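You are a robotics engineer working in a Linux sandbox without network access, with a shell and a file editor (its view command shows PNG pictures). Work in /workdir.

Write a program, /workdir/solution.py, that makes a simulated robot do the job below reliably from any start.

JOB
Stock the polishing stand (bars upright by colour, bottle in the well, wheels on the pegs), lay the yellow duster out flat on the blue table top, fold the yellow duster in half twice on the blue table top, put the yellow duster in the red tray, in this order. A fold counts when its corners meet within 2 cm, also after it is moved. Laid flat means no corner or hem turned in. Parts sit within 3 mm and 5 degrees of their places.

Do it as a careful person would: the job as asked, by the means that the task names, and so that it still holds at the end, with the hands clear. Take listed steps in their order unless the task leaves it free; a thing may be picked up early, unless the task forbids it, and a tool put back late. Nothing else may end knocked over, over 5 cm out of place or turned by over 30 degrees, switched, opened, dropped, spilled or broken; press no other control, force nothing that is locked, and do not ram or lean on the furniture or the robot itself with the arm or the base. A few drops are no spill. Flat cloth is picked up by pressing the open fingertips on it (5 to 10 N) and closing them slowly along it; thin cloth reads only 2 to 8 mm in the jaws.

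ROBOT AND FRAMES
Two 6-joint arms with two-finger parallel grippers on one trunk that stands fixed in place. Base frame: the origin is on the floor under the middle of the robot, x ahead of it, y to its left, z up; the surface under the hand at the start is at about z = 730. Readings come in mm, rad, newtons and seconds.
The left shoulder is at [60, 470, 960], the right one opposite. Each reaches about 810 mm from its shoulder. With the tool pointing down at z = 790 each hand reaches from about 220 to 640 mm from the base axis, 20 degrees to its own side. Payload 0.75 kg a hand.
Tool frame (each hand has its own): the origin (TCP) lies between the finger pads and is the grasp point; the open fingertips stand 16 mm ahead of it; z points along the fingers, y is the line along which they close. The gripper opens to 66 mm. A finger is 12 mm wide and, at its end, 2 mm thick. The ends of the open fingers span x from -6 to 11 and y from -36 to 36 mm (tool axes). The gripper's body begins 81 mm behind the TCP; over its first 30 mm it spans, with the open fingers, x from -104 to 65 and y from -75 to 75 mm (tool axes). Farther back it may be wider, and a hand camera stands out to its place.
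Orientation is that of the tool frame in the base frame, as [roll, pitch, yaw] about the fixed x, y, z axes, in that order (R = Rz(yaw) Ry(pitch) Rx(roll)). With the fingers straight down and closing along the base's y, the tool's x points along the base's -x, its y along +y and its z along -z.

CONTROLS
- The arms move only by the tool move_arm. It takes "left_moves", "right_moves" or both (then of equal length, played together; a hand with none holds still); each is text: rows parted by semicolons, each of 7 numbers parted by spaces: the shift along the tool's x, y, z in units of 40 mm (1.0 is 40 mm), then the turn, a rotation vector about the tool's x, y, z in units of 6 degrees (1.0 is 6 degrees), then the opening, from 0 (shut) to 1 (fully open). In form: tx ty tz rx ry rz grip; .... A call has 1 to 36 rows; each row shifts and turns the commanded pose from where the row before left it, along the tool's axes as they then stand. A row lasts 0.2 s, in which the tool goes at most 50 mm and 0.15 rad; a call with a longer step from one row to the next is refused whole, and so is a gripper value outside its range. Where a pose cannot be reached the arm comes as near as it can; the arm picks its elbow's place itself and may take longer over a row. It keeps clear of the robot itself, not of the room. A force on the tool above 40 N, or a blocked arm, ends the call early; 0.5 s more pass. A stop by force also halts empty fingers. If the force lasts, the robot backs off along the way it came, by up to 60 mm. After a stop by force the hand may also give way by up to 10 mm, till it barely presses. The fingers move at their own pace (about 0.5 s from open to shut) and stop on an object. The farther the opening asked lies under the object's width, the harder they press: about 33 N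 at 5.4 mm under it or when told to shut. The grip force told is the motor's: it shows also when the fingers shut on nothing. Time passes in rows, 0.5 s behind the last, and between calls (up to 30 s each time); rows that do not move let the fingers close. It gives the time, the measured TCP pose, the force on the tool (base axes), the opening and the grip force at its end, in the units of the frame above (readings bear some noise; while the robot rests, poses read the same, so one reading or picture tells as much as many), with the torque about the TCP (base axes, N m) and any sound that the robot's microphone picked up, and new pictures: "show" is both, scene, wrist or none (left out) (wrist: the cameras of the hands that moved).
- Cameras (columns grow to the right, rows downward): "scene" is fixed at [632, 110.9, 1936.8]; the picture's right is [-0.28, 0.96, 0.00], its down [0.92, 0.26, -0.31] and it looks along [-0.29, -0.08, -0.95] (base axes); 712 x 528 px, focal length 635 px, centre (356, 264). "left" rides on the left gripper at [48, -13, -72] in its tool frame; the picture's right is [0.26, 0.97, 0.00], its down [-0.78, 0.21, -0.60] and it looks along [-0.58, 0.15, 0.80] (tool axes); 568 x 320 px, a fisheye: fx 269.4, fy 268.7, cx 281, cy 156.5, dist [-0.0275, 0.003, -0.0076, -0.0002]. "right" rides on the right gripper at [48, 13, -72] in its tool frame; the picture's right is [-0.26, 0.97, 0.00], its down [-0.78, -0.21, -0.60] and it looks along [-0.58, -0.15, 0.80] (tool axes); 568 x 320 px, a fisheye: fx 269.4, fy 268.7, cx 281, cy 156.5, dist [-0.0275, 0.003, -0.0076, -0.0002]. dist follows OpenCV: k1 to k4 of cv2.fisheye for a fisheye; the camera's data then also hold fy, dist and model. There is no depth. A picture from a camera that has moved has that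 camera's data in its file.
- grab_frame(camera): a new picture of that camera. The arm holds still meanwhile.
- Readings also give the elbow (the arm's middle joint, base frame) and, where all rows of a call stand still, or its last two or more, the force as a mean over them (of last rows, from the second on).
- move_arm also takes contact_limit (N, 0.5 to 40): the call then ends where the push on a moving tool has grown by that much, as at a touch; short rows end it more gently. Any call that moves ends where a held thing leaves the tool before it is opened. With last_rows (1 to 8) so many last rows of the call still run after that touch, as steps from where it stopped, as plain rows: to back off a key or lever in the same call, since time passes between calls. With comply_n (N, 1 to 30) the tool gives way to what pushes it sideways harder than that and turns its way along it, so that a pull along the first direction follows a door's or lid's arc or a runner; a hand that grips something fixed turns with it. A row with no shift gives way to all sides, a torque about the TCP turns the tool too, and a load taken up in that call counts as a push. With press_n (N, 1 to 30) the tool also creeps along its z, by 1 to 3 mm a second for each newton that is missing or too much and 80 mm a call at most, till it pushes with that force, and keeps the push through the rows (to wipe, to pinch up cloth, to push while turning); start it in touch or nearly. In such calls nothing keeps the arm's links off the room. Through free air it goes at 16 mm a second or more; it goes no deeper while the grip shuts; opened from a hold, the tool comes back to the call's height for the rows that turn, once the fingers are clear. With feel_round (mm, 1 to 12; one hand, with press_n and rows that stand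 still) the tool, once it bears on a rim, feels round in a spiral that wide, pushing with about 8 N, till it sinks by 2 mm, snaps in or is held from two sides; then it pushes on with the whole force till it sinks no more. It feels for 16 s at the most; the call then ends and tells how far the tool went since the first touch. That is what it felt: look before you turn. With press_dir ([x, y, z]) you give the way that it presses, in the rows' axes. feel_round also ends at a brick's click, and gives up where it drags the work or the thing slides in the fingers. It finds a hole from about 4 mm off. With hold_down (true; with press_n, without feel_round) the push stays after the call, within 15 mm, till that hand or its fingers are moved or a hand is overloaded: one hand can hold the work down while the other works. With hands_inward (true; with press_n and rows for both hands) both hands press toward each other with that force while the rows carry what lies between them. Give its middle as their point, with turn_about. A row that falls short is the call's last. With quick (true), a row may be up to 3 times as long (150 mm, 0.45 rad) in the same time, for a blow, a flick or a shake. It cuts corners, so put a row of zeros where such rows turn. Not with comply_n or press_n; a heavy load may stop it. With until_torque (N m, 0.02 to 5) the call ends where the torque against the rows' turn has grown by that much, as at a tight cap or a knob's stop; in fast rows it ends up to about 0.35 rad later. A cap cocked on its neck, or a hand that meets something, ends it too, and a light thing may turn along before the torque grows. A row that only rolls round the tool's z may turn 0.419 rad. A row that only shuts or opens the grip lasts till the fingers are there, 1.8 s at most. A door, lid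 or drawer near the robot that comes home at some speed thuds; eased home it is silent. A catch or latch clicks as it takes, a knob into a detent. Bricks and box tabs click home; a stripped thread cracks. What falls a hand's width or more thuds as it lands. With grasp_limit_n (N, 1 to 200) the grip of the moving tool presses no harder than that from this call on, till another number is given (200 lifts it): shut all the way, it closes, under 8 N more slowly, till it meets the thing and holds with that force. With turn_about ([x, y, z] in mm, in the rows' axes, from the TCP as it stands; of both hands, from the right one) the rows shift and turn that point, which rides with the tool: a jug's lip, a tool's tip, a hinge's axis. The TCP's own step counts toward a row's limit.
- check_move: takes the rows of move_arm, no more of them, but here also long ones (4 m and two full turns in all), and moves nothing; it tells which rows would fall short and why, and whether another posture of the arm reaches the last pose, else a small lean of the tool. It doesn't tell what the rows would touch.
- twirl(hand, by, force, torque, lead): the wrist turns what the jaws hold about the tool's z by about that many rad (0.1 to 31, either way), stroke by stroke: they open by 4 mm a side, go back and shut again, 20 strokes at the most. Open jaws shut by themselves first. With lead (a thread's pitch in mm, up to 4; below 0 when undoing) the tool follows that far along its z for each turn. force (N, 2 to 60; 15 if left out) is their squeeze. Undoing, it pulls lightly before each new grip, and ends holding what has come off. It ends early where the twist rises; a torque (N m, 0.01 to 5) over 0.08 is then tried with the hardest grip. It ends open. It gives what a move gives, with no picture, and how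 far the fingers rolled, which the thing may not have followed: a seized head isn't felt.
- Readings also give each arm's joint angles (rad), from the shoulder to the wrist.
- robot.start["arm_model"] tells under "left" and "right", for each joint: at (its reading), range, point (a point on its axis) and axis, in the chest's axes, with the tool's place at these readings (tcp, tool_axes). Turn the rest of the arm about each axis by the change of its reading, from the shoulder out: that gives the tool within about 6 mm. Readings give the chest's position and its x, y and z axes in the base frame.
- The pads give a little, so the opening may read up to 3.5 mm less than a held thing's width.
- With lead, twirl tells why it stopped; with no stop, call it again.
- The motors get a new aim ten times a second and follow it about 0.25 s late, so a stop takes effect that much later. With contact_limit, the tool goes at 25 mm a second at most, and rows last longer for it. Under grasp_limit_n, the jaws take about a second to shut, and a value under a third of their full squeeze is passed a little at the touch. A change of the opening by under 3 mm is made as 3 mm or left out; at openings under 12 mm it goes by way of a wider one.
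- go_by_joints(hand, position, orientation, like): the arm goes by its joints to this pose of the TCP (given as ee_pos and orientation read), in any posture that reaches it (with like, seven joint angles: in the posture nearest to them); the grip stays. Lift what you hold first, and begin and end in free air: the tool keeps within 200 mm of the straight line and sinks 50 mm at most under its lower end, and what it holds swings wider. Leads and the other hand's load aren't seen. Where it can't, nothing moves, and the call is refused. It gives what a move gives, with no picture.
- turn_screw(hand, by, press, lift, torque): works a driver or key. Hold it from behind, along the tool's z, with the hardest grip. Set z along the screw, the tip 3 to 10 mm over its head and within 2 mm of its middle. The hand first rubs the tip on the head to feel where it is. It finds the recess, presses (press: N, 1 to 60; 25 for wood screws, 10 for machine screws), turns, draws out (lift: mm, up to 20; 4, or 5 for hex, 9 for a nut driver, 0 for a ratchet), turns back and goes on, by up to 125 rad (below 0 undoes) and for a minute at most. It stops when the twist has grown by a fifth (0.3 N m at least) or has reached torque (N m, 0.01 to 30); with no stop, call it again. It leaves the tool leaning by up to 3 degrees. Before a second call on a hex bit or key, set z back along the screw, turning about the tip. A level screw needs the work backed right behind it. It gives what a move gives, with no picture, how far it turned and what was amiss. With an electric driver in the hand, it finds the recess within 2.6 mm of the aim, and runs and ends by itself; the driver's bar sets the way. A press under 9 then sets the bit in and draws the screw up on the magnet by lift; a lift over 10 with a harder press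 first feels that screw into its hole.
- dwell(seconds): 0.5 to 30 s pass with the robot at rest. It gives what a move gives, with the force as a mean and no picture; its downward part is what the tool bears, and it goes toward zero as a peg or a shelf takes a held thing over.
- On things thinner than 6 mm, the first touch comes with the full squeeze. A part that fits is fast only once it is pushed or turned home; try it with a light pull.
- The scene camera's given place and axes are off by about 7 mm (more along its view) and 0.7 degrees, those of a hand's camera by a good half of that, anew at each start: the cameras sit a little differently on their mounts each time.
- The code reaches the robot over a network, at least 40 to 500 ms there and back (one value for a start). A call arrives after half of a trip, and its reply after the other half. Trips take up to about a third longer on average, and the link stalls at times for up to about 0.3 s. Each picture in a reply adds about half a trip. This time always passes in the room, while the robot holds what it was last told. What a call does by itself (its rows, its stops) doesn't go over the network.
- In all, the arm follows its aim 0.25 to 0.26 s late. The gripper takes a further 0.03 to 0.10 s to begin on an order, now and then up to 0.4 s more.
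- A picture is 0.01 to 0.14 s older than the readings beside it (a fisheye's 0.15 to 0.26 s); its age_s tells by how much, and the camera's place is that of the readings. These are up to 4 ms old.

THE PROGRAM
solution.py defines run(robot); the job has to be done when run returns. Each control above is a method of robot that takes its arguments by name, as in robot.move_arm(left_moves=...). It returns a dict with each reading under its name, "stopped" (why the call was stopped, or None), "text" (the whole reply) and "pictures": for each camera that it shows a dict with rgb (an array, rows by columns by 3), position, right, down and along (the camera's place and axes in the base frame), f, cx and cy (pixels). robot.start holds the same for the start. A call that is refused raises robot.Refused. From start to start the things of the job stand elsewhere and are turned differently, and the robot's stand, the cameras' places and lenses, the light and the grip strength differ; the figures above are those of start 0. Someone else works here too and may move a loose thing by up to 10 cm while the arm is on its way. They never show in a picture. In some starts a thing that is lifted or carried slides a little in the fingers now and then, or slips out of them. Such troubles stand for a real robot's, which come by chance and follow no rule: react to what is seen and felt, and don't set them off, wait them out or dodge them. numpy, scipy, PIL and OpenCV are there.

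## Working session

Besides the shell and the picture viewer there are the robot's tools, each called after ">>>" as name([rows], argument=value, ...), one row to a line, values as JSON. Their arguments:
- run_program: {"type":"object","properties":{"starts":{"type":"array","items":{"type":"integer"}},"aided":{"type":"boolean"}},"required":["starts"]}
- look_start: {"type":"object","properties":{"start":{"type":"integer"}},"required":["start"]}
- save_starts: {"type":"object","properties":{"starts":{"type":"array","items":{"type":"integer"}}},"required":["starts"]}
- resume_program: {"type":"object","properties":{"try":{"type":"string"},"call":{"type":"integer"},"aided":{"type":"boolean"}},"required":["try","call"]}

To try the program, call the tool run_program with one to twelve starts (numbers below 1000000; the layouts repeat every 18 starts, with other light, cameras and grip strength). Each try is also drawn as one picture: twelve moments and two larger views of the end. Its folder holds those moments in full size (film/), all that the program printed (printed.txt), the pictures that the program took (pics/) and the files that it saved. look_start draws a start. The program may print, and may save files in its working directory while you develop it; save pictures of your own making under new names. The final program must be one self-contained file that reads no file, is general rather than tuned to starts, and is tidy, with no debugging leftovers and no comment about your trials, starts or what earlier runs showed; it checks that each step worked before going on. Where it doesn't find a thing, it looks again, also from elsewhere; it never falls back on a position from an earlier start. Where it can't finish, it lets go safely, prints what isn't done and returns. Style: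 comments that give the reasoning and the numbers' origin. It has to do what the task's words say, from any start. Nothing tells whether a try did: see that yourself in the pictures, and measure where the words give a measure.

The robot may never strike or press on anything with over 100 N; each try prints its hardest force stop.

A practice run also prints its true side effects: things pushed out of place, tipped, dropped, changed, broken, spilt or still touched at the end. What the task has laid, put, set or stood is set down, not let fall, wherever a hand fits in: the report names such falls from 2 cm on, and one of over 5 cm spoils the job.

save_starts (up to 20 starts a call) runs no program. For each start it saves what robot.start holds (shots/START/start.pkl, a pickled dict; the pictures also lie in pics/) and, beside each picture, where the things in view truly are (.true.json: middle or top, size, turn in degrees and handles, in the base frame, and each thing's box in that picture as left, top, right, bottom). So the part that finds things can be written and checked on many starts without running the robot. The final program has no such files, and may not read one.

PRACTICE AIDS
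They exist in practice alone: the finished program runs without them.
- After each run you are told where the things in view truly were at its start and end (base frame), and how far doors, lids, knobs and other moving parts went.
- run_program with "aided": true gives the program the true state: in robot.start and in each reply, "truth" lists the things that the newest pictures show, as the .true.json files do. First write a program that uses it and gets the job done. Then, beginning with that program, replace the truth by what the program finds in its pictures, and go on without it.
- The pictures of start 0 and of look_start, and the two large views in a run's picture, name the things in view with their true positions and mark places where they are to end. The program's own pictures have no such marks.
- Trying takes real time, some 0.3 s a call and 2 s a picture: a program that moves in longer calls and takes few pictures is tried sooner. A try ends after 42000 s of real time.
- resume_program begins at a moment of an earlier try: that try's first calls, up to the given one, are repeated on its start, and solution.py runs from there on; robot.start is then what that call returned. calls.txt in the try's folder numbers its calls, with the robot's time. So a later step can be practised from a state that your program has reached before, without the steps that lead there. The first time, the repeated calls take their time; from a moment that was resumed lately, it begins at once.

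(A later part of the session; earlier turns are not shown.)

```bash
cd /workdir && head -60 runs/101_start44/out.txt | cut -c1-260; cat dev/seq.py
```

```text
[2 5s 7w] scene stand 437 467 [ 523.7 -127.6  730. ] [488.6 182.4 730. ]
[4 10s 13w] stand seen right 299 331
[6 14s 17w] stand seen right 385 416
[8 18s 22w] stand seen right 380 393
[10 24s 27w] stand seen right 432 455
[13 33s 36w] fingers seen right 59 70 [ 4.6  1.  -0.8]
[15 40s 48w] stand seen left 361 406
[17 43s 52w] stand seen left 422 456
[19 47s 57w] stand seen left 289 439
[21 51s 62w] stand seen left 303 467
[26 66s 77w] fingers seen left 56 70 [ 2.6  1.1 -0.3]
[28 66s 94w] PLAN brown [298.8 -41.3 766. ] right lean 31.00 width 34.00 direct True
[30 78s 100w] pick: seen brown 0.97 [-2.4  2.5  0. ] 9.43
[32 80s 101w] tracked brown 0.83 0.94 [ 0.7 -1.9  0. ]
[32 80s 101w] pick: seen brown 0.83 [ 0.7 -1.9  0. ] 0.98
[35 84s 104w] pick: shut 33.30 34.00 [-1.1 -1.6 -2.3]
[39 96s 116w] held 0.69 (array([2.2, 0. , 5.3]), array([ 0. ,  1.4, -0.2]))
[39 96s 116w] stand shift 261 283 [-0.7  1.5 -0.1] [ 0.2 -0.1 -0.1]
[44 101s 121w] entry [-0.8  0.1  0.9]
[45 103s 123w] down [0.6 0.2 0.9]
[49 108s 127w] tracked brown 0.63 0.79 [ 0.6 -0.5  0. ]
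[50 108s 128w] PLAN green [ 442.4 -164.6  766. ] right lean 0.00 width 22.00 direct False
[52 112s 132w] pick: seen green 0.95 [-1.   0.1  0. ] 0.06
[54 114s 134w] tracked green 0.66 0.90 [0.8 0.  0. ]
[54 114s 134w] pick: seen green 0.66 [0.8 0.  0. ] -0.13
[57 118s 137w] pick: shut 21.40 22.00 [-2.  -0.2 -2.3]
[60 123s 143w] held 0.90 (array([0.1, 0.5, 0.4]), array([ 0.8, -0.4,  0.3]))
[65 128s 148w] entry [0.8 0.1 4. ]
[66 129s 149w] down [ 1.5  0.7 -0.7]
[70 134s 155w] PLAN green [ 381.  -180.2  766. ] right lean 24.00 width 22.00 direct True
[72 137s 158w] pick: seen green 0.96 [ 2.3 -0.1  0. ] -0.44
[74 139s 160w] tracked green 0.63 0.90 [0.4 0.6 0. ]
[74 139s 160w] pick: seen green 0.63 [0.4 0.6 0. ] 2.85
[77 144s 163w] pick: shut 21.40 22.00 [ 0.1  0.7 -0.1]
[78 146s 165w] STOP stopped in row 6 (right hand): the held thing left the tool; the comma
[78 146s 165w] dropped
[84 156s 176w] PLAN green [ 461.4 -191.7  766. ] right lean 24.00 width 22.00 direct True
[86 160s 180w] tracked green 0.08 0.38 [1.  2.6 0. ]
[86 160s 180w] pick: not seen or turned green [0. 0. 1.]
[100 172s 199w] PLAN green [ 462.3 -191.   766. ] right lean 24.00 width 22.00 direct True
[102 177s 203w] tracked green 0.20 0.45 [-1.1 -1.3  0. ]
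[102 177s 203w] pick: not seen or turned green [0. 0. 1.]
[107 187s 211w] STOCKED ['a bar is not in the stand']
[107 187s 211w] CHECKPOINT 
[107 187s 211w] bed [414.5 181. ] RSS 221
[108 187s 211w] SPREAD? CLOTH [[466, 164, 1], [401, 97, 40], [427, 218, 30], [536, 281, 1]] top 50.00 open 0.31
[108 187s 212w] RECT [190.6 181.4] [57.3  4.8 14.6  0.6] 158.23 [(1.7, 0.1), (4.1, 0.1), (2.8, 0.4), (2.3, 0.1), (3.1, 0.1)] [(177, False), (140, False), (114, False), (102, False), (143, False), (172, False)]
[108 187s 212w] CHECKPOINT 
[108 187s 212w] DOING T
[112 196s 219w] pressed left [548.7 263.1 730.9] [ 4.8 -2.5  1. ] [ 1.7 -0.1 12.4] heading -61.37 lean 0.00
[113 202s 234w] pinched left [ 3.  -6.1  0.9] [-0.1  0.   8.9] 4.40
[119 220s 273w] SPREAD? CLOTH [[393, 116, 1], [378, 59, 1], [518, 257, 1], [565, 278, 1]] top 28.00 open 0.51
[119 220s 273w] RECT [158.5 290.4] [ 0.7  8.3  3.6 20.9] 208.57 [(0.9, 0.9), (2.3, 0.2), (4.1, 0.1), (4.1, 0.7)] [(140, False), (200, False), (288, True), (136, False), (142, False), (96, False), (287, False)]
[119 220s 273w] CHECKPOINT 
[119 220s 274w] DOING TR
[119 220s 274w] SLIDE 13.70 [491.3 184. ] [358.1 177.8]
[123 230s 282w] pressed left [492.3 181.6 730.9] [ 0.9 -2.2  0.9] [-7.1  4.1 11.7] heading -45.26 lean 0.00
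[127 240s 308w] SPREAD? CLOTH [[287, 88, 1], [337, 52, 1], [391, 258, 1], [426, 291, 1]] top 30.00 open 0.46
[127 240s 308w] RECT [151.3 291. ] [ 1.5 11.  17.5  7.9] 197.24 [(3.4, 0.7), (2.6, 0.4), (3.8, 0.1)] [(115, False), (293, False), (293, True), (165, False), (110, False)]
[127 240s 308w] CHECKPOINT 
"""seq.py run: the spreading moves with the area after each"""
import sys,glob,re
for d in sorted(glob.glob('/workdir/runs/%s_*'%sys.argv[1]),key=lambda d:int(d.split('start')[-1])):
    out=[];t=open(d+'/out.txt').read()
    for l in t.split('\n'):
        m=re.search(r'RECT \[.*?\] +\[.*?\] ([\d.]+)',l)
        if m: out.append('%d'%round(100*(float(m.group(1))/292)**2))
        m=re.search(r'DOING (\S+)',l)
        if m: out.append(m.group(1)[-1])
        if '] LOST' in l: out.append('!')
        if '] FLAT' in l: out.append(' FLAT')
    print(d.split('start')[-1],''.join(out))
```

```bash
cd /workdir && cat dev/tv.py; for s in 36 37 38 40 41 43 44 46 47; do echo "== $s"; grep -B3 -A22 '\] FLAT' runs/101_start$s/out.txt | grep -v 'CHECKPOINT\|RECT\|pressed' | cut -c1-200 | head -40; done | head -150
```

```text
"""python3 dev/tv.py cols res x0,x1 half_y run:nums ... : top views centred on the cloth, true corners marked"""
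import sys,re,os; sys.path.insert(0,'/workdir/dev')
from off import *
def topview(v,res,hx,hy,h=2,centre=None):
    t=[t for t in v.truth or [] if t['name']=='yellow duster']
    c=np.array(t[0]['own_corners']) if t else None
    m=cloth_in(v).frame()[0] if centre is None else centre
    xs=np.arange(-hx,hx,res)+m[0]; ys=np.arange(-hy,hy,res)+m[1]
    P=np.stack([*np.meshgrid(xs,ys,indexing='ij'),np.full((len(xs),len(ys)),730.+h)],-1)
    px=v.project(P).astype(np.float32)
    im=cv2.remap(v.rgb.astype(np.uint8),px[...,0],px[...,1],cv2.INTER_CUBIC)
    if t and not os.environ.get('NOMARK'):
        for k,p in enumerate(c):
            q=v.lift(v.project(np.array(p)),h); u=(int((q[1]-ys[0])/res),int((q[0]-xs[0])/res))
            cv2.circle(im,u,2,(255,0,255),-1); cv2.putText(im,'%d:%d'%(k,p[2]-730),(u[0]+4,u[1]-3),0,.35,(255,0,255),1)
    return im
if __name__=='__main__':
    ims=[];labels=[]; res=float(sys.argv[2]); hx,hy=map(float,sys.argv[3].split(','))
    for a in sys.argv[4:]:
        run,nums=a.split(':')
        for d in sorted(glob.glob('/workdir/runs/%s'%run) or glob.glob('/workdir/runs/%s*'%run)):
            have=[int(f.split('/v')[-1][:-4]) for f in glob.glob(d+'/v*.pkl')]
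            if nums.startswith('tag='):
                ns=[int(l[1:].split()[0]) for l in open(d+'/out.txt') if re.search(r'\] (= )?(%s)\b'%nums[4:].replace(',','|'),l)]
                ns=sorted(set(max(h for h in have if h<=n) for n in ns))
            else: ns=sorted(have) if nums=='all' else [int(n) for n in nums.split(',')]
            for n in ns:
                v=load(d+'/v%03d.pkl'%n)
                if v.name!='scene': continue
                labels.append(d.split('start')[-1]+' %d'%n); ims.append(topview(v,res,hx,hy))
    show(ims,int(sys.argv[1]),1,labels)
== 36
[236 483s 694w] SPREAD? CLOTH [[549, 235, 1], [568, -60, 12], [280, -78, 3], [266, 202, 1]] top 12.00 open 0.97
[236 483s 694w] FLAT
[245 510s 754w] pinched both 3.70 3.00
[252 534s 819w] = fold_across [[-66, 150, 1], [-67, -142, 1], [-69, -146, 3], [-69, 140, 2]] top 14 GAP [(5, 4), (10, 10)] [148. 294.] short 5 fill 0.995 3 True
[257 546s 837w] pinched left [388.5 166.8   3.7] [-0.1  4.5  1.3] 5.90
[258 546s 839w] tab 50.50
[260 550s 850w] end [402.2 -70.8] 1.10 [  3.4 -74.4]
[265 562s 872w] = curled CLOTH [[350, 7, 8], [335, -71, 1], [332, -75, 4], [340, -5, 16]] top 30.00 open 0.25
[269 576s 891w] unroll left [431.4  14.5   5.4] [ -2.4 -27.1   0.7]
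[275 597s 923w] unroll right [353.    3.4   6.8] [  3.3 -18.6   0. ]
[278 604s 933w] = fold_along [[-64, -69, 16], [-69, -65, 1], [-71, -68, 2], [-68, -73, 16]] top 21 GAP [17  8] [147. 147.] short 6 fill 1.000 0 True
[283 618s 956w] pinched left [402.3  33.9   5.3] [ 8.2 -0.  -2.6] 11.50
[291 637s 1023w] = into_tray [[-71, -55, 19], [-69, -71, 5], [-71, -73, 8], [-67, -65, 24]] top 24 GAP [21 18] [147. 151.] short 6 fill 0.996 2 True
[291 637s 1023w] DUSTER []
[293 642s 1026w] tracked brown 0.00 0.00 [0. 0. 0.]
[293 642s 1026w] tracked green 0.56 0.89 [-0.3 -1.1  0. ]
[293 642s 1026w] tracked blue 0.49 0.82 [ 0.8 -0.3  0. ]
== 37
[255 526s 740w] SPREAD? CLOTH [[289, -129, 9], [277, 163, 3], [566, 176, 1], [579, -118, 1]] top 10.00 open 0.99
[255 526s 740w] FLAT
[264 553s 798w] pinched both 5.70 3.20
[271 578s 863w] = fold_across [[-75, -144, 15], [-74, 141, 6], [-70, 147, 2], [-71, -147, 9]] top 16 GAP [(8, 7), (8, 5)] [147. 295.] short 6 fill 1.000 2 True
[276 590s 887w] pinched left [389.9 123.4   2.6] [ 4.7  2.1 -0.8] 3.00
[277 590s 888w] tab 54.96
[279 594s 904w] end [465.1 -32.5] 82.66 [ 12.2 -45.2]
[284 608s 932w] = curled CLOTH [[326, -110, 15], [397, -108, 19], [377, -94, 13], [330, -113, 9]] top 37.00 open 0.26
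[288 621s 958w] unroll right [389.8  -9.    2.7] [28.1  3.1  1.3]
[293 633s 987w] unroll right [399.8 -82.5   2.8] [29.4  3.7  1.2]
[296 640s 996w] = fold_along [[-76, -73, 14], [8, -75, 12], [20, -55, 9], [-72, -76, 8]] top 39 GAP [98 98] [147. 148.] short 15 fill 0.991 -3 True
[301 653s 1024w] pinched left [405.    0.5   4.1] [ 9.  -1.9 -1.9] 11.10
[309 672s 1081w] = into_tray [[-74, -75, 19], [2, -74, 19], [-6, -53, 10], [-71, -80, 13]] top 46 GAP [76 76] [148. 156.] short 18 fill 1.049 -11 False
[310 672s 1083w] SPREAD? CLOTH [[299, 252, 19], [374, 239, 19], [370, 261, 10], [301, 247, 13]] top 46.00 open 0.29
[310 672s 1083w] DOING T
--
[481 1208s 2293w] SPREAD? CLOTH [[584, -124, 3], [310, -112, 1], [290, 165, 1], [571, 144, 19]] top 19.00 open 0.95
[481 1208s 2293w] FLAT
[490 1235s 2373w] pinched both 2.40 4.10
[497 1260s 2436w] = fold_across [[-62, -152, 5], [-57, -137, 3], [-69, 149, 1], [-48, 124, 1]] top 18 GAP [(16, 16), (32, 32)] [146. 294.] short 14 fill 0.990 2 True
[502 1273s 2463w] pinched left [393.6 122.9   2.7] [ 4.8  3.7 -0.8] 4.30
[503 1273s 2465w] tab 52.81
[505 1277s 2481w] LOST fold_along ['fold_along', 'end']
[511 1300s 2547w] = fold_along [[-69, -141, 4], [-55, -128, 3], [-54, 152, 1], [-9, 126, 1]] top 35 GAP [(19, 19), (51, 51)] [145. 278.] short 13 fill 0.988 -35 False
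[512 1300s 2549w] SPREAD? CLOTH [[354, 9, 4], [373, 12, 3], [536, 239, 1], [557, 192, 1]] top 35.00 open 0.47
[512 1300s 2549w] DOING T
[517 1317s 2591w] pinched left [ 7.4 -2.7  4.5] [-1.2  2.7  9.8] 2.70
[523 1335s 2640w] SPREAD? CLOTH [[600, 48, 2], [572, 99, 2], [324, 5, 1], [438, -39, 1]] top 35.00 open 0.48
[523 1335s 2640w] DOING TT
== 38
[338 825s 1252w] SPREAD? CLOTH [[275, 265, 2], [555, 272, 4], [555, -22, 1], [284, 0, 15]] top 15.00 open 0.94
[338 825s 1252w] FLAT
[347 848s 1295w] STOP stopped in row 6 (left hand): the held thing left the tool; the comman
[347 848s 1295w] pinched both 16.00 18.60
[347 848s 1295w] LOST fold_across ['fold_across', 'pinch_both', 'check_hold']
[350 858s 1314w] = fold_across [[-141, 144, 2], [136, 150, 4], [134, -143, 1], [-122, -128, 15]] top 17 GAP [] [281. 290.] short 8 fill 0.987 -2 False
[351 858s 1315w] SPREAD? CLOTH [[282, 270, 2], [559, 266, 4], [546, -27, 1], [291, -3, 15]] top 17.00 open 0.93
[351 858s 1315w] DOING L
[351 858s 1315w] HEM [279.6 271.6] [283.7 -18.3] 1.00 0.00
[356 872s 1330w] pinched right [2.7 2.8 3.2] [-0.2  0.6  8.5] 2.20
[361 889s 1373w] pinched left [ 1.4 -1.3  1.5] [-2.6  1.7  8.6] 2.90
[361 889s 1373w] run 265.00 250.05
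[368 916s 1419w] SPREAD? CLOTH [[296, 266, 1], [544, 282, 4], [558, -13, 1], [284, -6, 13]] top 19.00 open 0.91
[368 916s 1423w] DOING LF
[368 916s 1423w] HEM [287.9 -19.3] [559.7 -15.9] 1.00 0.00
== 40
[220 433s 547w] SPREAD? CLOTH [[296, -20, 1], [580, -1, 1], [566, 292, 1], [285, 270, 1]] top 14.00 open 0.99
[220 433s 547w] FLAT
[229 466s 620w] pinched both 4.20 2.30
[236 490s 674w] = fold_across [[-74, -141, 6], [-44, -133, 12], [-70, 144, 1], [-73, 147, 1]] top 18 GAP [(32, 31), (4, 4)] [145. 294.] short 10 fill 0.995 6 True
[241 501s 694w] pinched left [387.4 217.8   1.5] [ 0.7  3.9 -1. ] 3.80
[242 501s 695w] tab 51.33
[244 505s 713w] end [474.7  75.7] 88.27 [ 19.9 -40.4]
[249 518s 740w] = curled CLOTH [[336, -20, 7], [365, -10, 10], [375, 49, 20], [409, -2, 27]] top 47.00 open 0.28
[253 530s 760w] unroll left [391.9  75.5   2.7] [29.3  0.3  1.1]
[258 542s 786w] unroll left [411.    7.6   2.7] [26.8  0.9  0.5]
[261 549s 794w] = fold_along [[-88, -74, 9], [-58, -67, 10], [-38, -4, 20], [-8, -71, 15]] top 48 GAP [87 86] [173. 158.] short 59 fill 0.919 5 False
[262 549s 795w] SPREAD? CLOTH [[330, -27, 9], [359, -18, 10], [374, 47, 20], [410, -17, 15]] top 48.00 open 0.31
[262 549s 795w] DOING T
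[267 573s 852w] pinched left [ 2.1 -5.2  2. ] [ 1.1 -1.   8. ] 4.20
[273 593s 895w] SPREAD? CLOTH [[601, 251, 1], [452, 78, 2], [219, 126, -3], [477, 6, 1]] top 15.00 open 0.59
== 41
[223 429s 580w] SPREAD? CLOTH [[561, 175, 2], [554, -116, 14], [270, -120, 4], [265, 173, 2]] top 17.00 open 0.98
[223 429s 580w] FLAT
[232 456s 645w] pinched both 3.50 3.20
[239 479s 698w] = fold_across [[-66, 149, 1], [-70, -146, 1], [-74, -151, 1], [-72, 146, 5]] top 14 GAP [(6, 6), (8, 7)] [146. 296.] short 6 fill 0.996 1 True
[244 491s 720w] pinched left [395.1 123.9   0.9] [ 2.3  3.4 -0.5] 4.50
[245 491s 722w] tab 55.21
[247 495s 738w] end [ 396.8 -109.7] 1.08 [ -0.8 -70.6]
[252 507s 761w] = curled CLOTH [[332, -32, 20], [325, -110, 1], [321, -114, 1], [335, -115, 21]] top 39.00 open 0.24
[256 520s 789w] unroll right [421.3 -22.9   4.7] [  3.5 -18.9   0.8]
[261 532s 816w] unroll right [351.1 -34.2   5. ] [  3.1 -21.5   0.4]
[264 539s 825w] = fold_along [[-68, -75, 16], [-74, -66, 1], [-79, -70, 2], [-69, -72, 4]] top 26 GAP [18 12] [148. 142.] short 14 fill 1.002 0 True
[269 551s 845w] pinched left [396.5  -9.9   3.1] [ 6.9 -0.3 -1.9] 10.80
[277 571s 902w] = into_tray [[-69, -71, 21], [-71, -67, 5], [-76, -69, 6], [-68, -70, 9]] top 29 GAP [17  8] [148. 143.] short 10 fill 1.003 2 True
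[277 571s 902w] DUSTER []
[279 575s 905w] tracked brown 0.17 0.00 [1.3 0.7 0. ]
[279 575s 905w] tracked green 0.48 0.88 [ 0.6 -0.7  0. ]
[279 575s 905w] tracked blue 0.60 0.84 [ 1.4 -0.3  0. ]
== 43
[385 921s 1494w] SPREAD? CLOTH [[537, 230, 8], [250, 205, 1], [277, -64, 2], [551, -50, 10]] top 16.00 open 0.96
[385 921s 1495w] FLAT
[394 949s 1550w] pinched both 2.40 2.70
[401 972s 1613w] = fold_across [[-62, 142, 1], [-71, 144, 4], [-72, -140, 2], [-63, -140, 1]] top 16 GAP [(10, 9), (9, 9)] [149. 293.] short 6 fill 0.993 0 True
[406 984s 1641w] pinched left [391.6 167.2   1.7] [ 2.4  3.2 -0.3] 7.20
[407 984s 1642w] tab 48.94
[409 988s 1665w] end [389.2 -72.5] -4.04 [ -0.4 -75.9]
[414 1000s 1700w] = curled CLOTH [[337, -20, 20], [326, -58, 32], [316, -67, 2], [323, -68, 1]] top 32.00 open 0.26
[418 1013s 1734w] unroll left [417.4   4.9   4.4] [  1.1 -27.6   0.9]
[423 1025s 1779w] unroll left [347.8   2.3   4.4] [ -1.1 -27.9   0.8]
[426 1032s 1793w] = fold_along [[-57, -71, 16], [-69, -75, 13], [-79, -62, 2], [-72, -62, 1]] top 24 GAP [28 24] [154. 150.] short 14 fill 0.988 0 True
[431 1045s 1820w] pinched left [399.8  32.5   3.9] [ 8.6 -1.1 -1.9] 10.50
[439 1064s 1908w] = into_tray [[-60, -62, 18], [-63, -74, 21], [-74, -66, 9], [-66, -72, 5]] top 32 GAP [18 14] [150. 147.] short 12 fill 0.990 -6 True
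[439 1064s 1908w] DUSTER []
[441 1068s 1911w] tracked brown 0.00 0.00 [0. 0. 0.]
[441 1068s 1911w] tracked green 0.52 0.87 [1.4 0.7 0. ]
[441 1068s 1911w] tracked blue 0.49 0.84 [0.4 0.4 0. ]
== 44
[287 745s 1428w] SPREAD? CLOTH [[558, 329, 5], [577, 44, 1], [294, 33, 1], [273, 310, 2]] top 24.00 open 0.95
[287 745s 1428w] FLAT
[287 745s 1429w] SLIDE -3.97 [430.9 175.5] [409.5 173. ]
[293 758s 1445w] LOST fold_across ['fold_across']
[295 762s 1448w] = fold_across [[146, 140, 6], [144, -136, 1], [-133, -142, 1], [-140, 145, 2]] top 22 GAP [] [285. 289.] short 5 fill 0.983 2 False
[296 762s 1449w] SPREAD? CLOTH [[553, 321, 6], [562, 46, 1], [285, 29, 1], [267, 315, 2]] top 22.00 open 0.94
[296 762s 1450w] DOING L
[296 762s 1450w] HEM [264.4 312.6] [279.8  48.6] 1.00 0.00
[301 781s 1479w] pinched left [ 4.  -2.8  1. ] [-3.3  1.3 12.2] 5.10
[306 794s 1514w] pinched right [1.4 5.6 3.1] [-1.3 -1.6  8.4] 2.00
[306 794s 1514w] run 265.00 199.47
[313 817s 1554w] SPREAD? CLOTH [[564, 304, 7], [570, 20, 1], [289, 23, 9], [286, 294, 6]] top 25.00 open 0.92
[313 817s 1560w] DOING LF
[313 817s 1560w] HEM [301.5  19.4] [566.8  14.2] 1.00 0.00
[318 835s 1588w] pinched right [2.5 0.8 3.3] [-3.3 -5.7  7.4] 1.70
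--
[359 958s 1996w] SPREAD? CLOTH [[294, 321, 3], [557, 311, 1], [581, 31, 5], [295, 37, 1]] top 16.00 open 0.98
[359 958s 1996w] FLAT
[359 958s 1996w] SLIDE -1.05 [438.1 174.8] [409.5 173. ]
[365 971s 2023w] LOST fold_across ['fold_across']
[367 975s 2027w] = fold_across [[-133, 145, 1], [129, 131, 1], [147, -148, 7], [-136, -142, 1]] top 16 GAP [] [291. 290.] short 11 fill 0.986 0 False
[376 1004s 2157w] pinched both 2.40 4.80
[383 1027s 2216w] = fold_across [[-66, 144, 10], [-51, 132, 13], [-53, -152, 5], [-63, -144, 1]] top 24 GAP [(19, 19), (13, 13)] [146. 291.] short 10 fill 0.984 0 True
[388 1038s 2241w] pinched left [398.9 268.5   1.7] [ 3.3  6.6 -1.2] 8.80
[389 1038s 2242w] tab 56.08
[391 1042s 2257w] end [405.5  38.8] 1.34 [  5.1 -72.1]
[396 1053s 2282w] = curled CLOTH [[348, 30, 18], [371, 60, 7], [346, 34, 1], [336, 41, 1]] top 34.00 open 0.26
[400 1066s 2309w] unroll left [434.2 122.6   2. ] [  3.8 -29.7   1.4]
[405 1077s 2352w] unroll left [360.2 109.7   3.4] [  3.4 -29.7   1.2]
[408 1084s 2362w] = fold_along [[-65, -74, 15], [-41, -50, 7], [-65, -70, 1], [-75, -62, 1]] top 23 GAP [37 36] [149. 148.] short 10 fill 0.995 1 True
[413 1096s 2386w] pinched left [415.1 138.6   3.3] [ 7.1  1.3 -2. ] 8.20
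[421 1114s 2459w] = into_tray [[-61, -76, 20], [-44, -48, 11], [-65, -73, 5], [-70, -68, 5]] top 27 GAP [34 33] [149. 148.] short 12 fill 0.988 -1 True
== 46
```

```bash
cd /workdir && python3 dev/tv.py 4 1.0 170,170 101_start37:255,271,277,279 101_start40:220,236,242,244 101_start46:414,430,436,438 101_start47:246,262,268,270 2>&1 | tail -3; ls runs/101_start46/v4[0-4]*.pkl runs/101_start47/v2[4-9]*.pkl | tr '\n' ' '; grep -A16 '\] FLAT' runs/101_start46/out.txt runs/101_start47/out.txt | grep -v 'CHECKPOINT\|RECT' | cut -c20-220
```

```text
runs/101_start46/v414.pkl runs/101_start46/v430.pkl runs/101_start46/v436.pkl runs/101_start46/v438.pkl runs/101_start46/v444.pkl runs/101_start46/v445.pkl runs/101_start47/v246.pkl runs/101_start47/v262.pkl runs/101_start47/v268.pkl runs/101_start47/v270.pkl runs/101_start47/v275.pkl runs/101_start47/v287.pkl runs/101_start47/v293.pkl t.txt:[414 1034s 1906w] FLAT
t.txt-[418 1043s 1917w] pressed left [426.4 219.9 734.1] [ 2.6 -2.6  4.2] [-5.1  2.6  9. ] heading -89.77 lean 0.00
t.txt-[422 1052s 1948w] pressed right [424.7 -50.3 730.7] [-0.1  2.7  0.7] [-5.7 -6.   9.8] heading 90.23 lean 0.00
t.txt-[423 1060s 1978w] pinched both 3.80 3.50
t.txt-[430 1085s 2060w] = fold_across [[-69, 135, 18], [-67, -134, 14], [-64, -142, 5], [-58, 148, 1]] top 19 GAP [(13, 9), (24, 17)] [146. 291.] short 10 fill 0.988 3 True
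t.txt-[434 1093s 2071w] pressed left [388.  198.1 733.7] [0.4 1.1 2.5] [-2.8  3.4 11. ] heading 2.66 lean 2.29
t.txt-[435 1096s 2114w] pinched left [389.4 168.1   4.9] [ 4.   3.7 -1. ] 9.30
t.txt-[436 1096s 2114w] tab 55.17
t.txt-[438 1100s 2130w] LOST fold_along ['fold_along', 'end']
t.txt-[444 1118s 2174w] = fold_along [[167, 67, 9], [-98, 9, 1], [-177, 40, 3], [-19, 9, 1]] top 28 GAP [(85, 85), (79, 79)] [331. 125.] short 78 fill 0.796 44 False
t.txt-[445 1118s 2175w] SPREAD? CLOTH [[529, 283, 9], [379, 56, 1], [301, 23, 3], [436, 111, 1]] top 28.00 open 0.40
t.txt-[445 1118s 2175w] DOING T
t.txt-[449 1127s 2185w] pressed left [311.7  33.2 732.9] [-0.4 -0.4  2.9] [-2.8  4.1 10.6] heading 80.73 lean 0.00

t.txt:[246 496s 605w] FLAT
t.txt-[250 505s 613w] pressed left [394.5 233.2 733. ] [ 1.3 -0.4  3. ] [-3.1  2.2 12.4] heading -82.16 lean 0.00
t.txt-[254 514s 635w] pressed right [431.5 -38.8 735.2] [0.8 0.5 5.2] [ 0.5  0.5 11.3] heading 97.84 lean 0.00
t.txt-[255 522s 666w] pinched both 4.60 2.00
t.txt-[262 546s 720w] = fold_across [[-57, -144, 1], [-63, 149, 1], [-70, 150, 6], [-66, -139, 4]] top 17 GAP [(9, 7), (12, 11)] [147. 292.] short 10 fill 0.994 5 True
t.txt-[266 555s 729w] pressed left [386.  241.4 732.7] [-0.4  0.1  1.6] [-6.8  4.6 14.2] heading 4.09 lean 2.29
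t.txt-[267 558s 742w] pinched left [388.1 211.5   4. ] [ 1.4  3.6 -0.8] 3.50
t.txt-[268 558s 743w] tab 42.89
t.txt-[270 562s 758w] end [409.6 -37.8] 1.35 [  7.  -85.2]
t.txt-[275 574s 781w] = curled CLOTH [[351, -41, 1], [350, 0, 37], [339, -38, 6], [340, -37, 3]] top 55.00 open 0.26
t.txt-[279 587s 805w] unroll left [428.4  45.7   4.8] [  5.9 -28.8   1. ]
t.txt-[284 599s 830w] unroll left [356.9  30.7   4.6] [  4.8 -28.7   0.8]
t.txt-[287 606s 838w] = fold_along [[-57, -73, 1], [-63, -53, 13], [-69, -70, 3], [-71, -67, 2]] top 40 GAP [24 21] [146. 153.] short 11 fill 0.988 3 True
t.txt-[291 615s 846w] pressed left [408.7  97.7 733.5] [0.9 0.2 1.5] [-4.   4.4 13.4] heading 0.32 lean 4.40
t.txt-[292 618s 858w] pinched left [408.7  71.8   5.5] [ 8.2 -0.2 -1.9] 4.10
```

View /workdir/v/a.png

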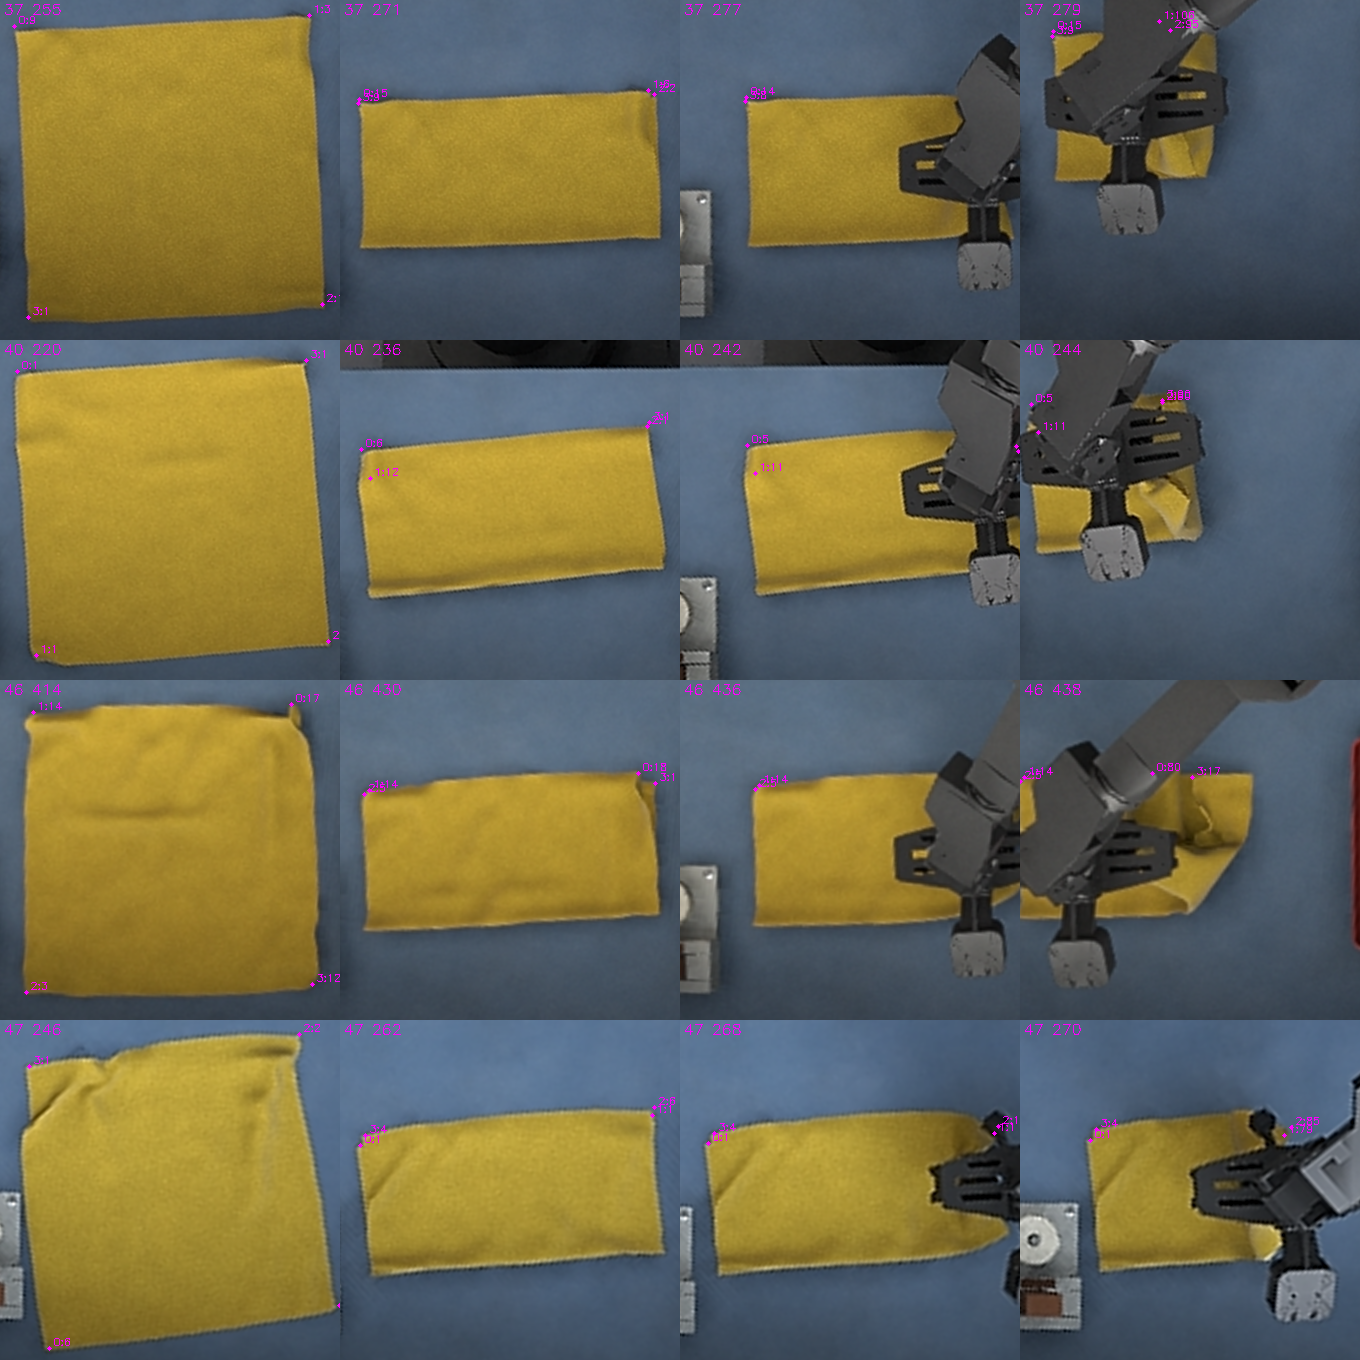

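```bash
cd /workdir
grep -n "def spy_corner" -A22 dev/exp.py; cat dev/raw.py; ls runs/101_start40/v2[3-6]*.pkl runs/101_start36/v2[5-9]*.pkl | tr '\n' ' '
```

```text
"""python3 dev/raw.py cols scale run:nums : raw pictures (scene cropped round the cloth)"""
import sys; sys.path.insert(0,'/workdir/dev')
from off import *
ims=[];labels=[]
for a in sys.argv[3:]:
    run,nums=a.split(':'); d=glob.glob('/workdir/runs/%s*'%run)[0]
    fs=sorted(glob.glob(d+'/v*.pkl')) if nums=='all' else [d+'/v%03d.pkl'%int(n) for n in nums.split(',')]
    for f in fs:
        v=load(f); labels.append(run+' '+f[-7:-4]); im=img(v)
        for t in v.truth or []:
            if t['name']=='yellow duster':
                for k,c in enumerate(t['own_corners']):
                    u=v.project(np.array(c)); dots(im,u,r=2); cv2.putText(im,str(k),(int(u[0])+4,int(u[1])-3),0,.4,(255,0,255),1)
        if v.name=='scene':
            tx,ty=v.d['given']['table'][:2]; u=v.project(np.array([380,ty,800.])).astype(int)
            x0=int(np.clip(u[0]-190,0,712-380)); y0=int(np.clip(u[1]-107,0,528-214)); im=cv2.resize(im[y0:y0+214,x0:x0+380],(568,320),interpolation=cv2.INTER_CUBIC)
        ims.append(im)
show(ims,int(sys.argv[1]),float(sys.argv[2]),labels)
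runs/101_start36/v252.pkl runs/101_start36/v258.pkl runs/101_start36/v260.pkl runs/101_start36/v265.pkl runs/101_start36/v278.pkl runs/101_start36/v284.pkl runs/101_start36/v291.pkl runs/101_start36/v293.pkl runs/101_start36/v295.pkl runs/101_start40/v236.pkl runs/101_start40/v242.pkl runs/101_start40/v244.pkl runs/101_start40/v249.pkl runs/101_start40/v261.pkl runs/101_start40/v262.pkl 
```

```bash
cd /workdir && cat src/10_arm.py && cat dev/main_k5.py && cat dev/exp.py | head -80
```

```text
# ---------------------------------------------------------------- arms

ROW_MM, ROW_RAD = 48.0, 0.145           # just under what a row may do


class Arm:
    """One arm. Its joint angles are taken in the right arm's sense and always with the elbow up."""

    def __init__(self, name, start):
        self.name = name
        model = start["arm_model"][name]
        points, chest = np.array(model["point"]), np.array([0.0, 0.0, start["chest position"][2]])
        upper = points[3] - points[1]
        self.shoulder = points[1] + chest
        self.upper, self.fore = norm(upper), norm(points[5] - points[3])
        self.hand = norm(np.array(model["tcp"]) - points[5])
        self.crook = np.arctan2(norm(upper[:2]), upper[2]) - model["at"][1]
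        ranges = np.delete(np.array(model["range"]), 2, axis=0)
        # Stay off the joints' ends, off the stretched elbow and off the straight wrist.
        self.low = np.maximum(ranges[:, 0] + 0.08, [-9, -9, self.crook + 0.27, -2.0, 0.2, -9])
        self.high = np.minimum(ranges[:, 1] - 0.06, [9, 9, 2.75, 2.0, 9, 9])
        self.offset = np.zeros(6)       # true joint angles less their readings, found by calibration
        self.side = np.zeros(6)         # the way each joint last moved, -1 to 1
        self.slack = np.zeros(3)        # how far the aim lies inside what the hand presses on
        self.aim_R = DOWN.copy()        # rows are given in the commanded axes; they start straight down
        self.opening = FULL_OPEN
        self.read(start)

    def read(self, reply):
        turn = Rotation.from_euler("xyz", reply[self.name + "_orientation"]).as_matrix()
        self.read_pose = Pose(reply[self.name + "_ee_pos"], turn)
        self.read_q = self.solve(self.read_pose)
        self.width = reply[self.name + "_width"]
        self.force = np.array(reply[self.name + "_contact_force"])

    @property
    def q(self):
        return self.read_q + self.offset

    @property
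    def pose(self):
        return self.forward(self.q)

    def joints_at(self, q):
        """Elbow and wrist."""
        heading = rot_z(q[0])
        elbow = self.shoulder + heading @ rot_y(q[1] + self.crook)[:, 2] * self.upper
        return elbow, elbow + heading @ rot_y(q[1] + q[2])[:, 2] * self.fore

    def forward(self, q):
        R = rot_z(q[0]) @ rot_y(q[1] + q[2]) @ rot_z(q[3]) @ rot_y(q[4]) @ rot_z(q[5])
        return Pose(self.joints_at(q)[1] + self.hand * R[:, 2], R)

    def solve(self, pose):
        """Joint angles for a tool pose; beyond its reach the arm comes out stretched."""
        w = pose.p - self.hand * pose.R[:, 2] - self.shoulder
        cos_bend = (w @ w - self.upper ** 2 - self.fore ** 2) / (2 * self.upper * self.fore)
        bend = np.arccos(np.clip(cos_bend, -1, 1))
        slope = np.arctan2(np.hypot(w[0], w[1]), w[2])
        slope -= np.arctan2(self.fore * np.sin(bend), self.upper + self.fore * np.cos(bend))
        heading = np.arctan2(w[1], w[0])
        M = (rot_z(heading) @ rot_y(slope + bend)).T @ pose.R
        return np.array([heading, slope - self.crook, bend + self.crook, np.arctan2(M[1, 2], M[0, 2]),
                         np.arccos(np.clip(M[2, 2], -1, 1)), np.arctan2(M[2, 1], -M[2, 0])])

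    def room(self, pose):
        """How far the joint nearest to its limit stays off it; below zero the pose is out of reach."""
        q = self.solve(pose)
        return min((q - self.low).min(), (self.high - q).min())

    def play(self, q):
        """How far friction leaves each joint behind its aim: half the gap between the step responses
        in the two directions. It grows with the load, so at the shoulder with the wrist's reach."""
        reach = norm((self.joints_at(q)[1] - self.shoulder)[:2])
        return np.array([2.2, 2.5 + 0.028 * reach, 4.0, 2.0, 2.0, 1.0]) * 1e-3

    def aims(self, path):
        """Poses to command so that the true hand runs through `path`, friction allowed for."""
        last, side = self.q, self.side.copy()
        poses, sides = [self.forward(self.read_q + self.play(last) * side).moved(self.slack)], [side]
        for pose in path:
            q = np.clip(self.solve(pose), self.low - 0.05, self.high + 0.05)
            side = np.clip(side + (q - last) / 1e-3, -1, 1)     # a step of 2 mrad counts as a reversal
            poses.append(self.forward(q - self.offset + self.play(q) * side))
            sides.append(side)
            last = q
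        return poses, sides

    def swing(self, goal, here=None, speed=34.0):
        """A path through free air: the TCP on a straight line, the wrist unwinding as its joints must."""
        here = here or self.pose
        q0, q1 = self.solve(here), self.solve(goal)

        def along(part):
            by_joints = self.forward(q0 + part * (q1 - q0))
            return Pose(here.p + part * (goal.p - here.p), by_joints.R)

        steps = [along(part) for part in np.linspace(0, 1, 9)]
        if min(self.room(pose) for pose in steps[1:-1]) < min(0.0, self.room(here)):
            def along(part):
                return self.forward(q0 + part * (q1 - q0))
            steps = [along(part) for part in np.linspace(0, 1, 9)]
        return [along(part) for part in eased(rows_needed(steps, speed))]


def rows_needed(poses, speed):
    pairs = list(zip(poses, poses[1:]))
    return max(sum(norm(b.p - a.p) for a, b in pairs) / speed,
               sum(norm(rotvec(b.R @ a.R.T)) for a, b in pairs) / 0.11)


def eased(rows):
    """Fractions of a way that takes `rows` rows at full speed, with a soft start and stop."""
    count = int(np.ceil(rows + (1.5 if rows > 1 else 0.5)))
    index = np.arange(count) + 0.5
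    pace = np.minimum(1.0, np.minimum(index, count - index) / 1.5)
    return np.cumsum(pace) / pace.sum()


def line(start, goal, speed=30.0):
    """A straight path, `speed` mm a row at the most."""
    return [start.toward(goal, part) for part in eased(rows_needed([start, goal], speed))]


def through(poses, speed=30.0):
    return [pose for a, b in zip(poses, poses[1:]) for pose in line(a, b, speed)]


class Mover:
    """Plays paths of true tool poses on the robot."""

    def __init__(self, robot):
        self.robot = robot
        self.left, self.right = Arm("left", robot.start), Arm("right", robot.start)
        self.arms = (self.left, self.right)

    def other(self, arm):
        return self.left if arm is self.right else self.right

    def play(self, paths, openings=None, pressing=False, **options):
        """Run {arm: poses}. `openings` gives an arm one width, or one for each pose.

        With `pressing` the path ends against something. Returns why the robot stopped, or None.
        """
        count = max(len(path) for path in paths.values())
        tracks = {}
        for arm, path in paths.items():
            widths = list(np.atleast_1d((openings or {}).get(arm, arm.opening)))
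            widths += widths[-1:] * (count - len(widths))
            tracks[arm] = (*arm.aims(list(path) + [path[-1]] * (count - len(path))), widths)
        rows = {arm: [] for arm in paths}
        for i in range(count):
            pieces = max(max(norm(aims[i + 1].p - aims[i].p) / ROW_MM,
                             norm(rotvec(aims[i + 1].R @ aims[i].R.T)) / ROW_RAD)
                         for aims, _, _ in tracks.values())
            pieces = int(pieces / (3 if options.get("quick") else 1)) + 1
            for arm, (aims, sides, widths) in tracks.items():
                step = ((aims[i + 1].p - aims[i].p) / pieces, rotvec(aims[i + 1].R @ aims[i].R.T) / pieces)
                rows[arm] += [(*step, widths[i], sides[i + 1])] * pieces
        stopped = None
        for first in range(0, len(next(iter(rows.values()))), 36):
            stopped = self.send({arm: rows[arm][first:first + 36] for arm in paths}, options)
            if stopped:
                break
        for arm, path in paths.items():
            short = path[-1].p[2] - arm.pose.p[2]
            arm.slack = min(0.0, short) * UP if pressing and not stopped else np.zeros(3)
        return stopped

    def send(self, rows, options):
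        texts, turns = {}, {}
        for arm, steps in rows.items():
            R, lines, turns[arm] = arm.aim_R, [], []
            for shift, turn, width, _ in steps:
                numbers = [*(R.T @ shift / 40), *(R.T @ turn / (6 * DEG)), np.clip(width / FULL_OPEN, 0, 1)]
                lines.append(" ".join("%.5f" % number for number in numbers))
                R = rot(turn) @ R
                turns[arm].append(R)
            texts[arm.name + "_moves"] = ";".join(lines)
        reply = self.robot.move_arm(**texts, **options)
        for arm in self.arms:
            arm.read(reply)
        for arm, steps in rows.items():
            done = -1
            if reply["stopped"]:
                words = reply["stopped"].replace(":", " ").replace(",", " ").split()
                numbers = [int(b) for a, b in zip(words, words[1:]) if a == "row" and b.isdigit()]
                done = min(numbers[0], len(steps)) - 1 if numbers else -1
            arm.aim_R, arm.opening, arm.side = turns[arm][done], steps[done][2], steps[done][3]
            if norm(rotvec(arm.aim_R @ arm.read_pose.R.T)) > 5 * DEG:
                arm.aim_R = arm.read_pose.R     # the robot has taken its aim back to where it stands
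        return reply["stopped"]

    def go(self, arm, *goals, speed=30.0, opening=None, **options):
        """Straight lines through the goals."""
        openings = None if opening is None else {arm: opening}
        return self.play({arm: through([arm.pose, *goals], speed)}, openings, **options)

    def hold_still(self, openings, rows=1, **options):
        """Rows without motion, in which the fingers go to {arm: width, or one width for each row}."""
        steps = {arm: [(np.zeros(3), np.zeros(3), width, arm.side) for width in np.resize(widths, rows)]
                 for arm, widths in openings.items()}
        return self.send(steps, options)

    def press(self, arm, force, way):
        """Creep straight down, by about `way` mm, till the hand pushes with `force`."""
        rows = min(36, int(max(0.0, way) / 3.2) + 4)        # through the air it creeps 16 mm a second
        self.play({arm: [arm.pose.raised(-1.5)] * rows}, pressing=True,
                  press_n=force, press_dir=list(arm.aim_R.T @ -UP))

    def settle(self, goals, within=1.2, tries=3):
        """Correct what friction has left between the hands and their goals."""
        for _ in range(tries):
            off = {arm: [goal] for arm, goal in goals.items()
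                   if norm((arm.pose.p - goal.p) * [1, 1, 0.5]) > within}
            if not off:
                return
            self.play(off)
def run(robot):
    w = restore(Folder, robot, resumed(robot))
    try:
        job = queued(); cloth = rel(w, 'start')
        exec(job, globals(), dict(w=w, c=cloth))
    except Exception:
        note(traceback.format_exc())
def lay(w, arms, y, apart, x0, x1, L, headings=None, speed=18, z1=8):
    """hands hang at x0, sweep, end at x1"""
    d = np.sign(x1 - x0); run = abs(x1 - x0); sweep = run - L + 25
    st = [(8, L + 12), (sweep, L - 35), (sweep + 0.62 * (run - sweep), 0.5 * L), (run - 18, 25), (run, z1)]
    w.carry({arm: [at((x0 + d * s, y + side * apart / 2), h) for s, h in st] for arm, side in arms}, speed=speed, headings=headings)
def iron(w, outs, span=36):
    for arm, out in outs.items():
        w.press(arm, 3, tips(arm)[2] - TABLE_Z - 3)
        here = arm.pose; widths = np.array([13., 20, 27, 34, 40])
        w.play({arm: [here.moved(np.r_[out * k / 2, 0]) for k in widths]}, {arm: widths}, pressing=True, press_n=3, press_dir=list(arm.aim_R.T @ -UP))
        w.go(arm, hovering(arm.pose, FLIGHT), speed=15)
def near_pair(c):
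    k = min(range(4), key=lambda k: c[k, 0] + c[k - 1, 0]); a, b = c[k, :2], c[k - 1, :2]
    a, b = (a, b) if a[1] > b[1] else (b, a); u = unit(a - b); n = np.array([u[1], -u[0]])
    return (a, unit(n - u)), (b, unit(n + u))
def gaps(c):
    return {(i, j): round(norm((c[i] - c[j])[:2])) for i in range(4) for j in range(i) if norm(c[i] - c[j]) < 90}
def quad(cloth):
    """near-right, near-left, far-left, far-right"""
    r = cloth.rectangle(); pts = [k.point for k in cloth.corners()]
    out = []
    for p in r:
        q = min(pts, key=lambda q: norm(q - p)) if pts else p
        out.append(q if norm(q - p) < 15 else p)
    m = r.mean(0)
    return np.array(sorted(out, key=lambda p: np.arctan2(*(p - m)[::-1]) % (2 * np.pi)))[[2, 1, 0, 3]]
def peek(w, arm, spot, yaw, lean=0., lowest=90):
    pose = w.viewpoint(arm, at(spot, 0), yaw * DEG, lean * DEG, lowest)
    if pose: w.fly(arm, pose, opening=66); return w.look(arm)
def scan(w, arm, a, b, count, yaw=0., lean=-20., height=150.):
    views = []
    for k, p in enumerate(np.linspace(a, b, count)):
        pose = Pose(at(p, height), hand_turn(yaw * DEG, lean * DEG))
        if arm.room(pose) < 0.02: note('no room', p); continue
        w.fly(arm, pose, opening=66) if not views else w.go(arm, pose)
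        views.append(w.look(arm))
    w.park(arm); return views
def queued():
    lines = open('/workdir/dev/queue.txt').read().strip().split('\n')
    open('/workdir/dev/queue.txt', 'w').write('\n'.join(lines[1:]) + '\n'); note('JOB', lines[0]); return lines[0]
```

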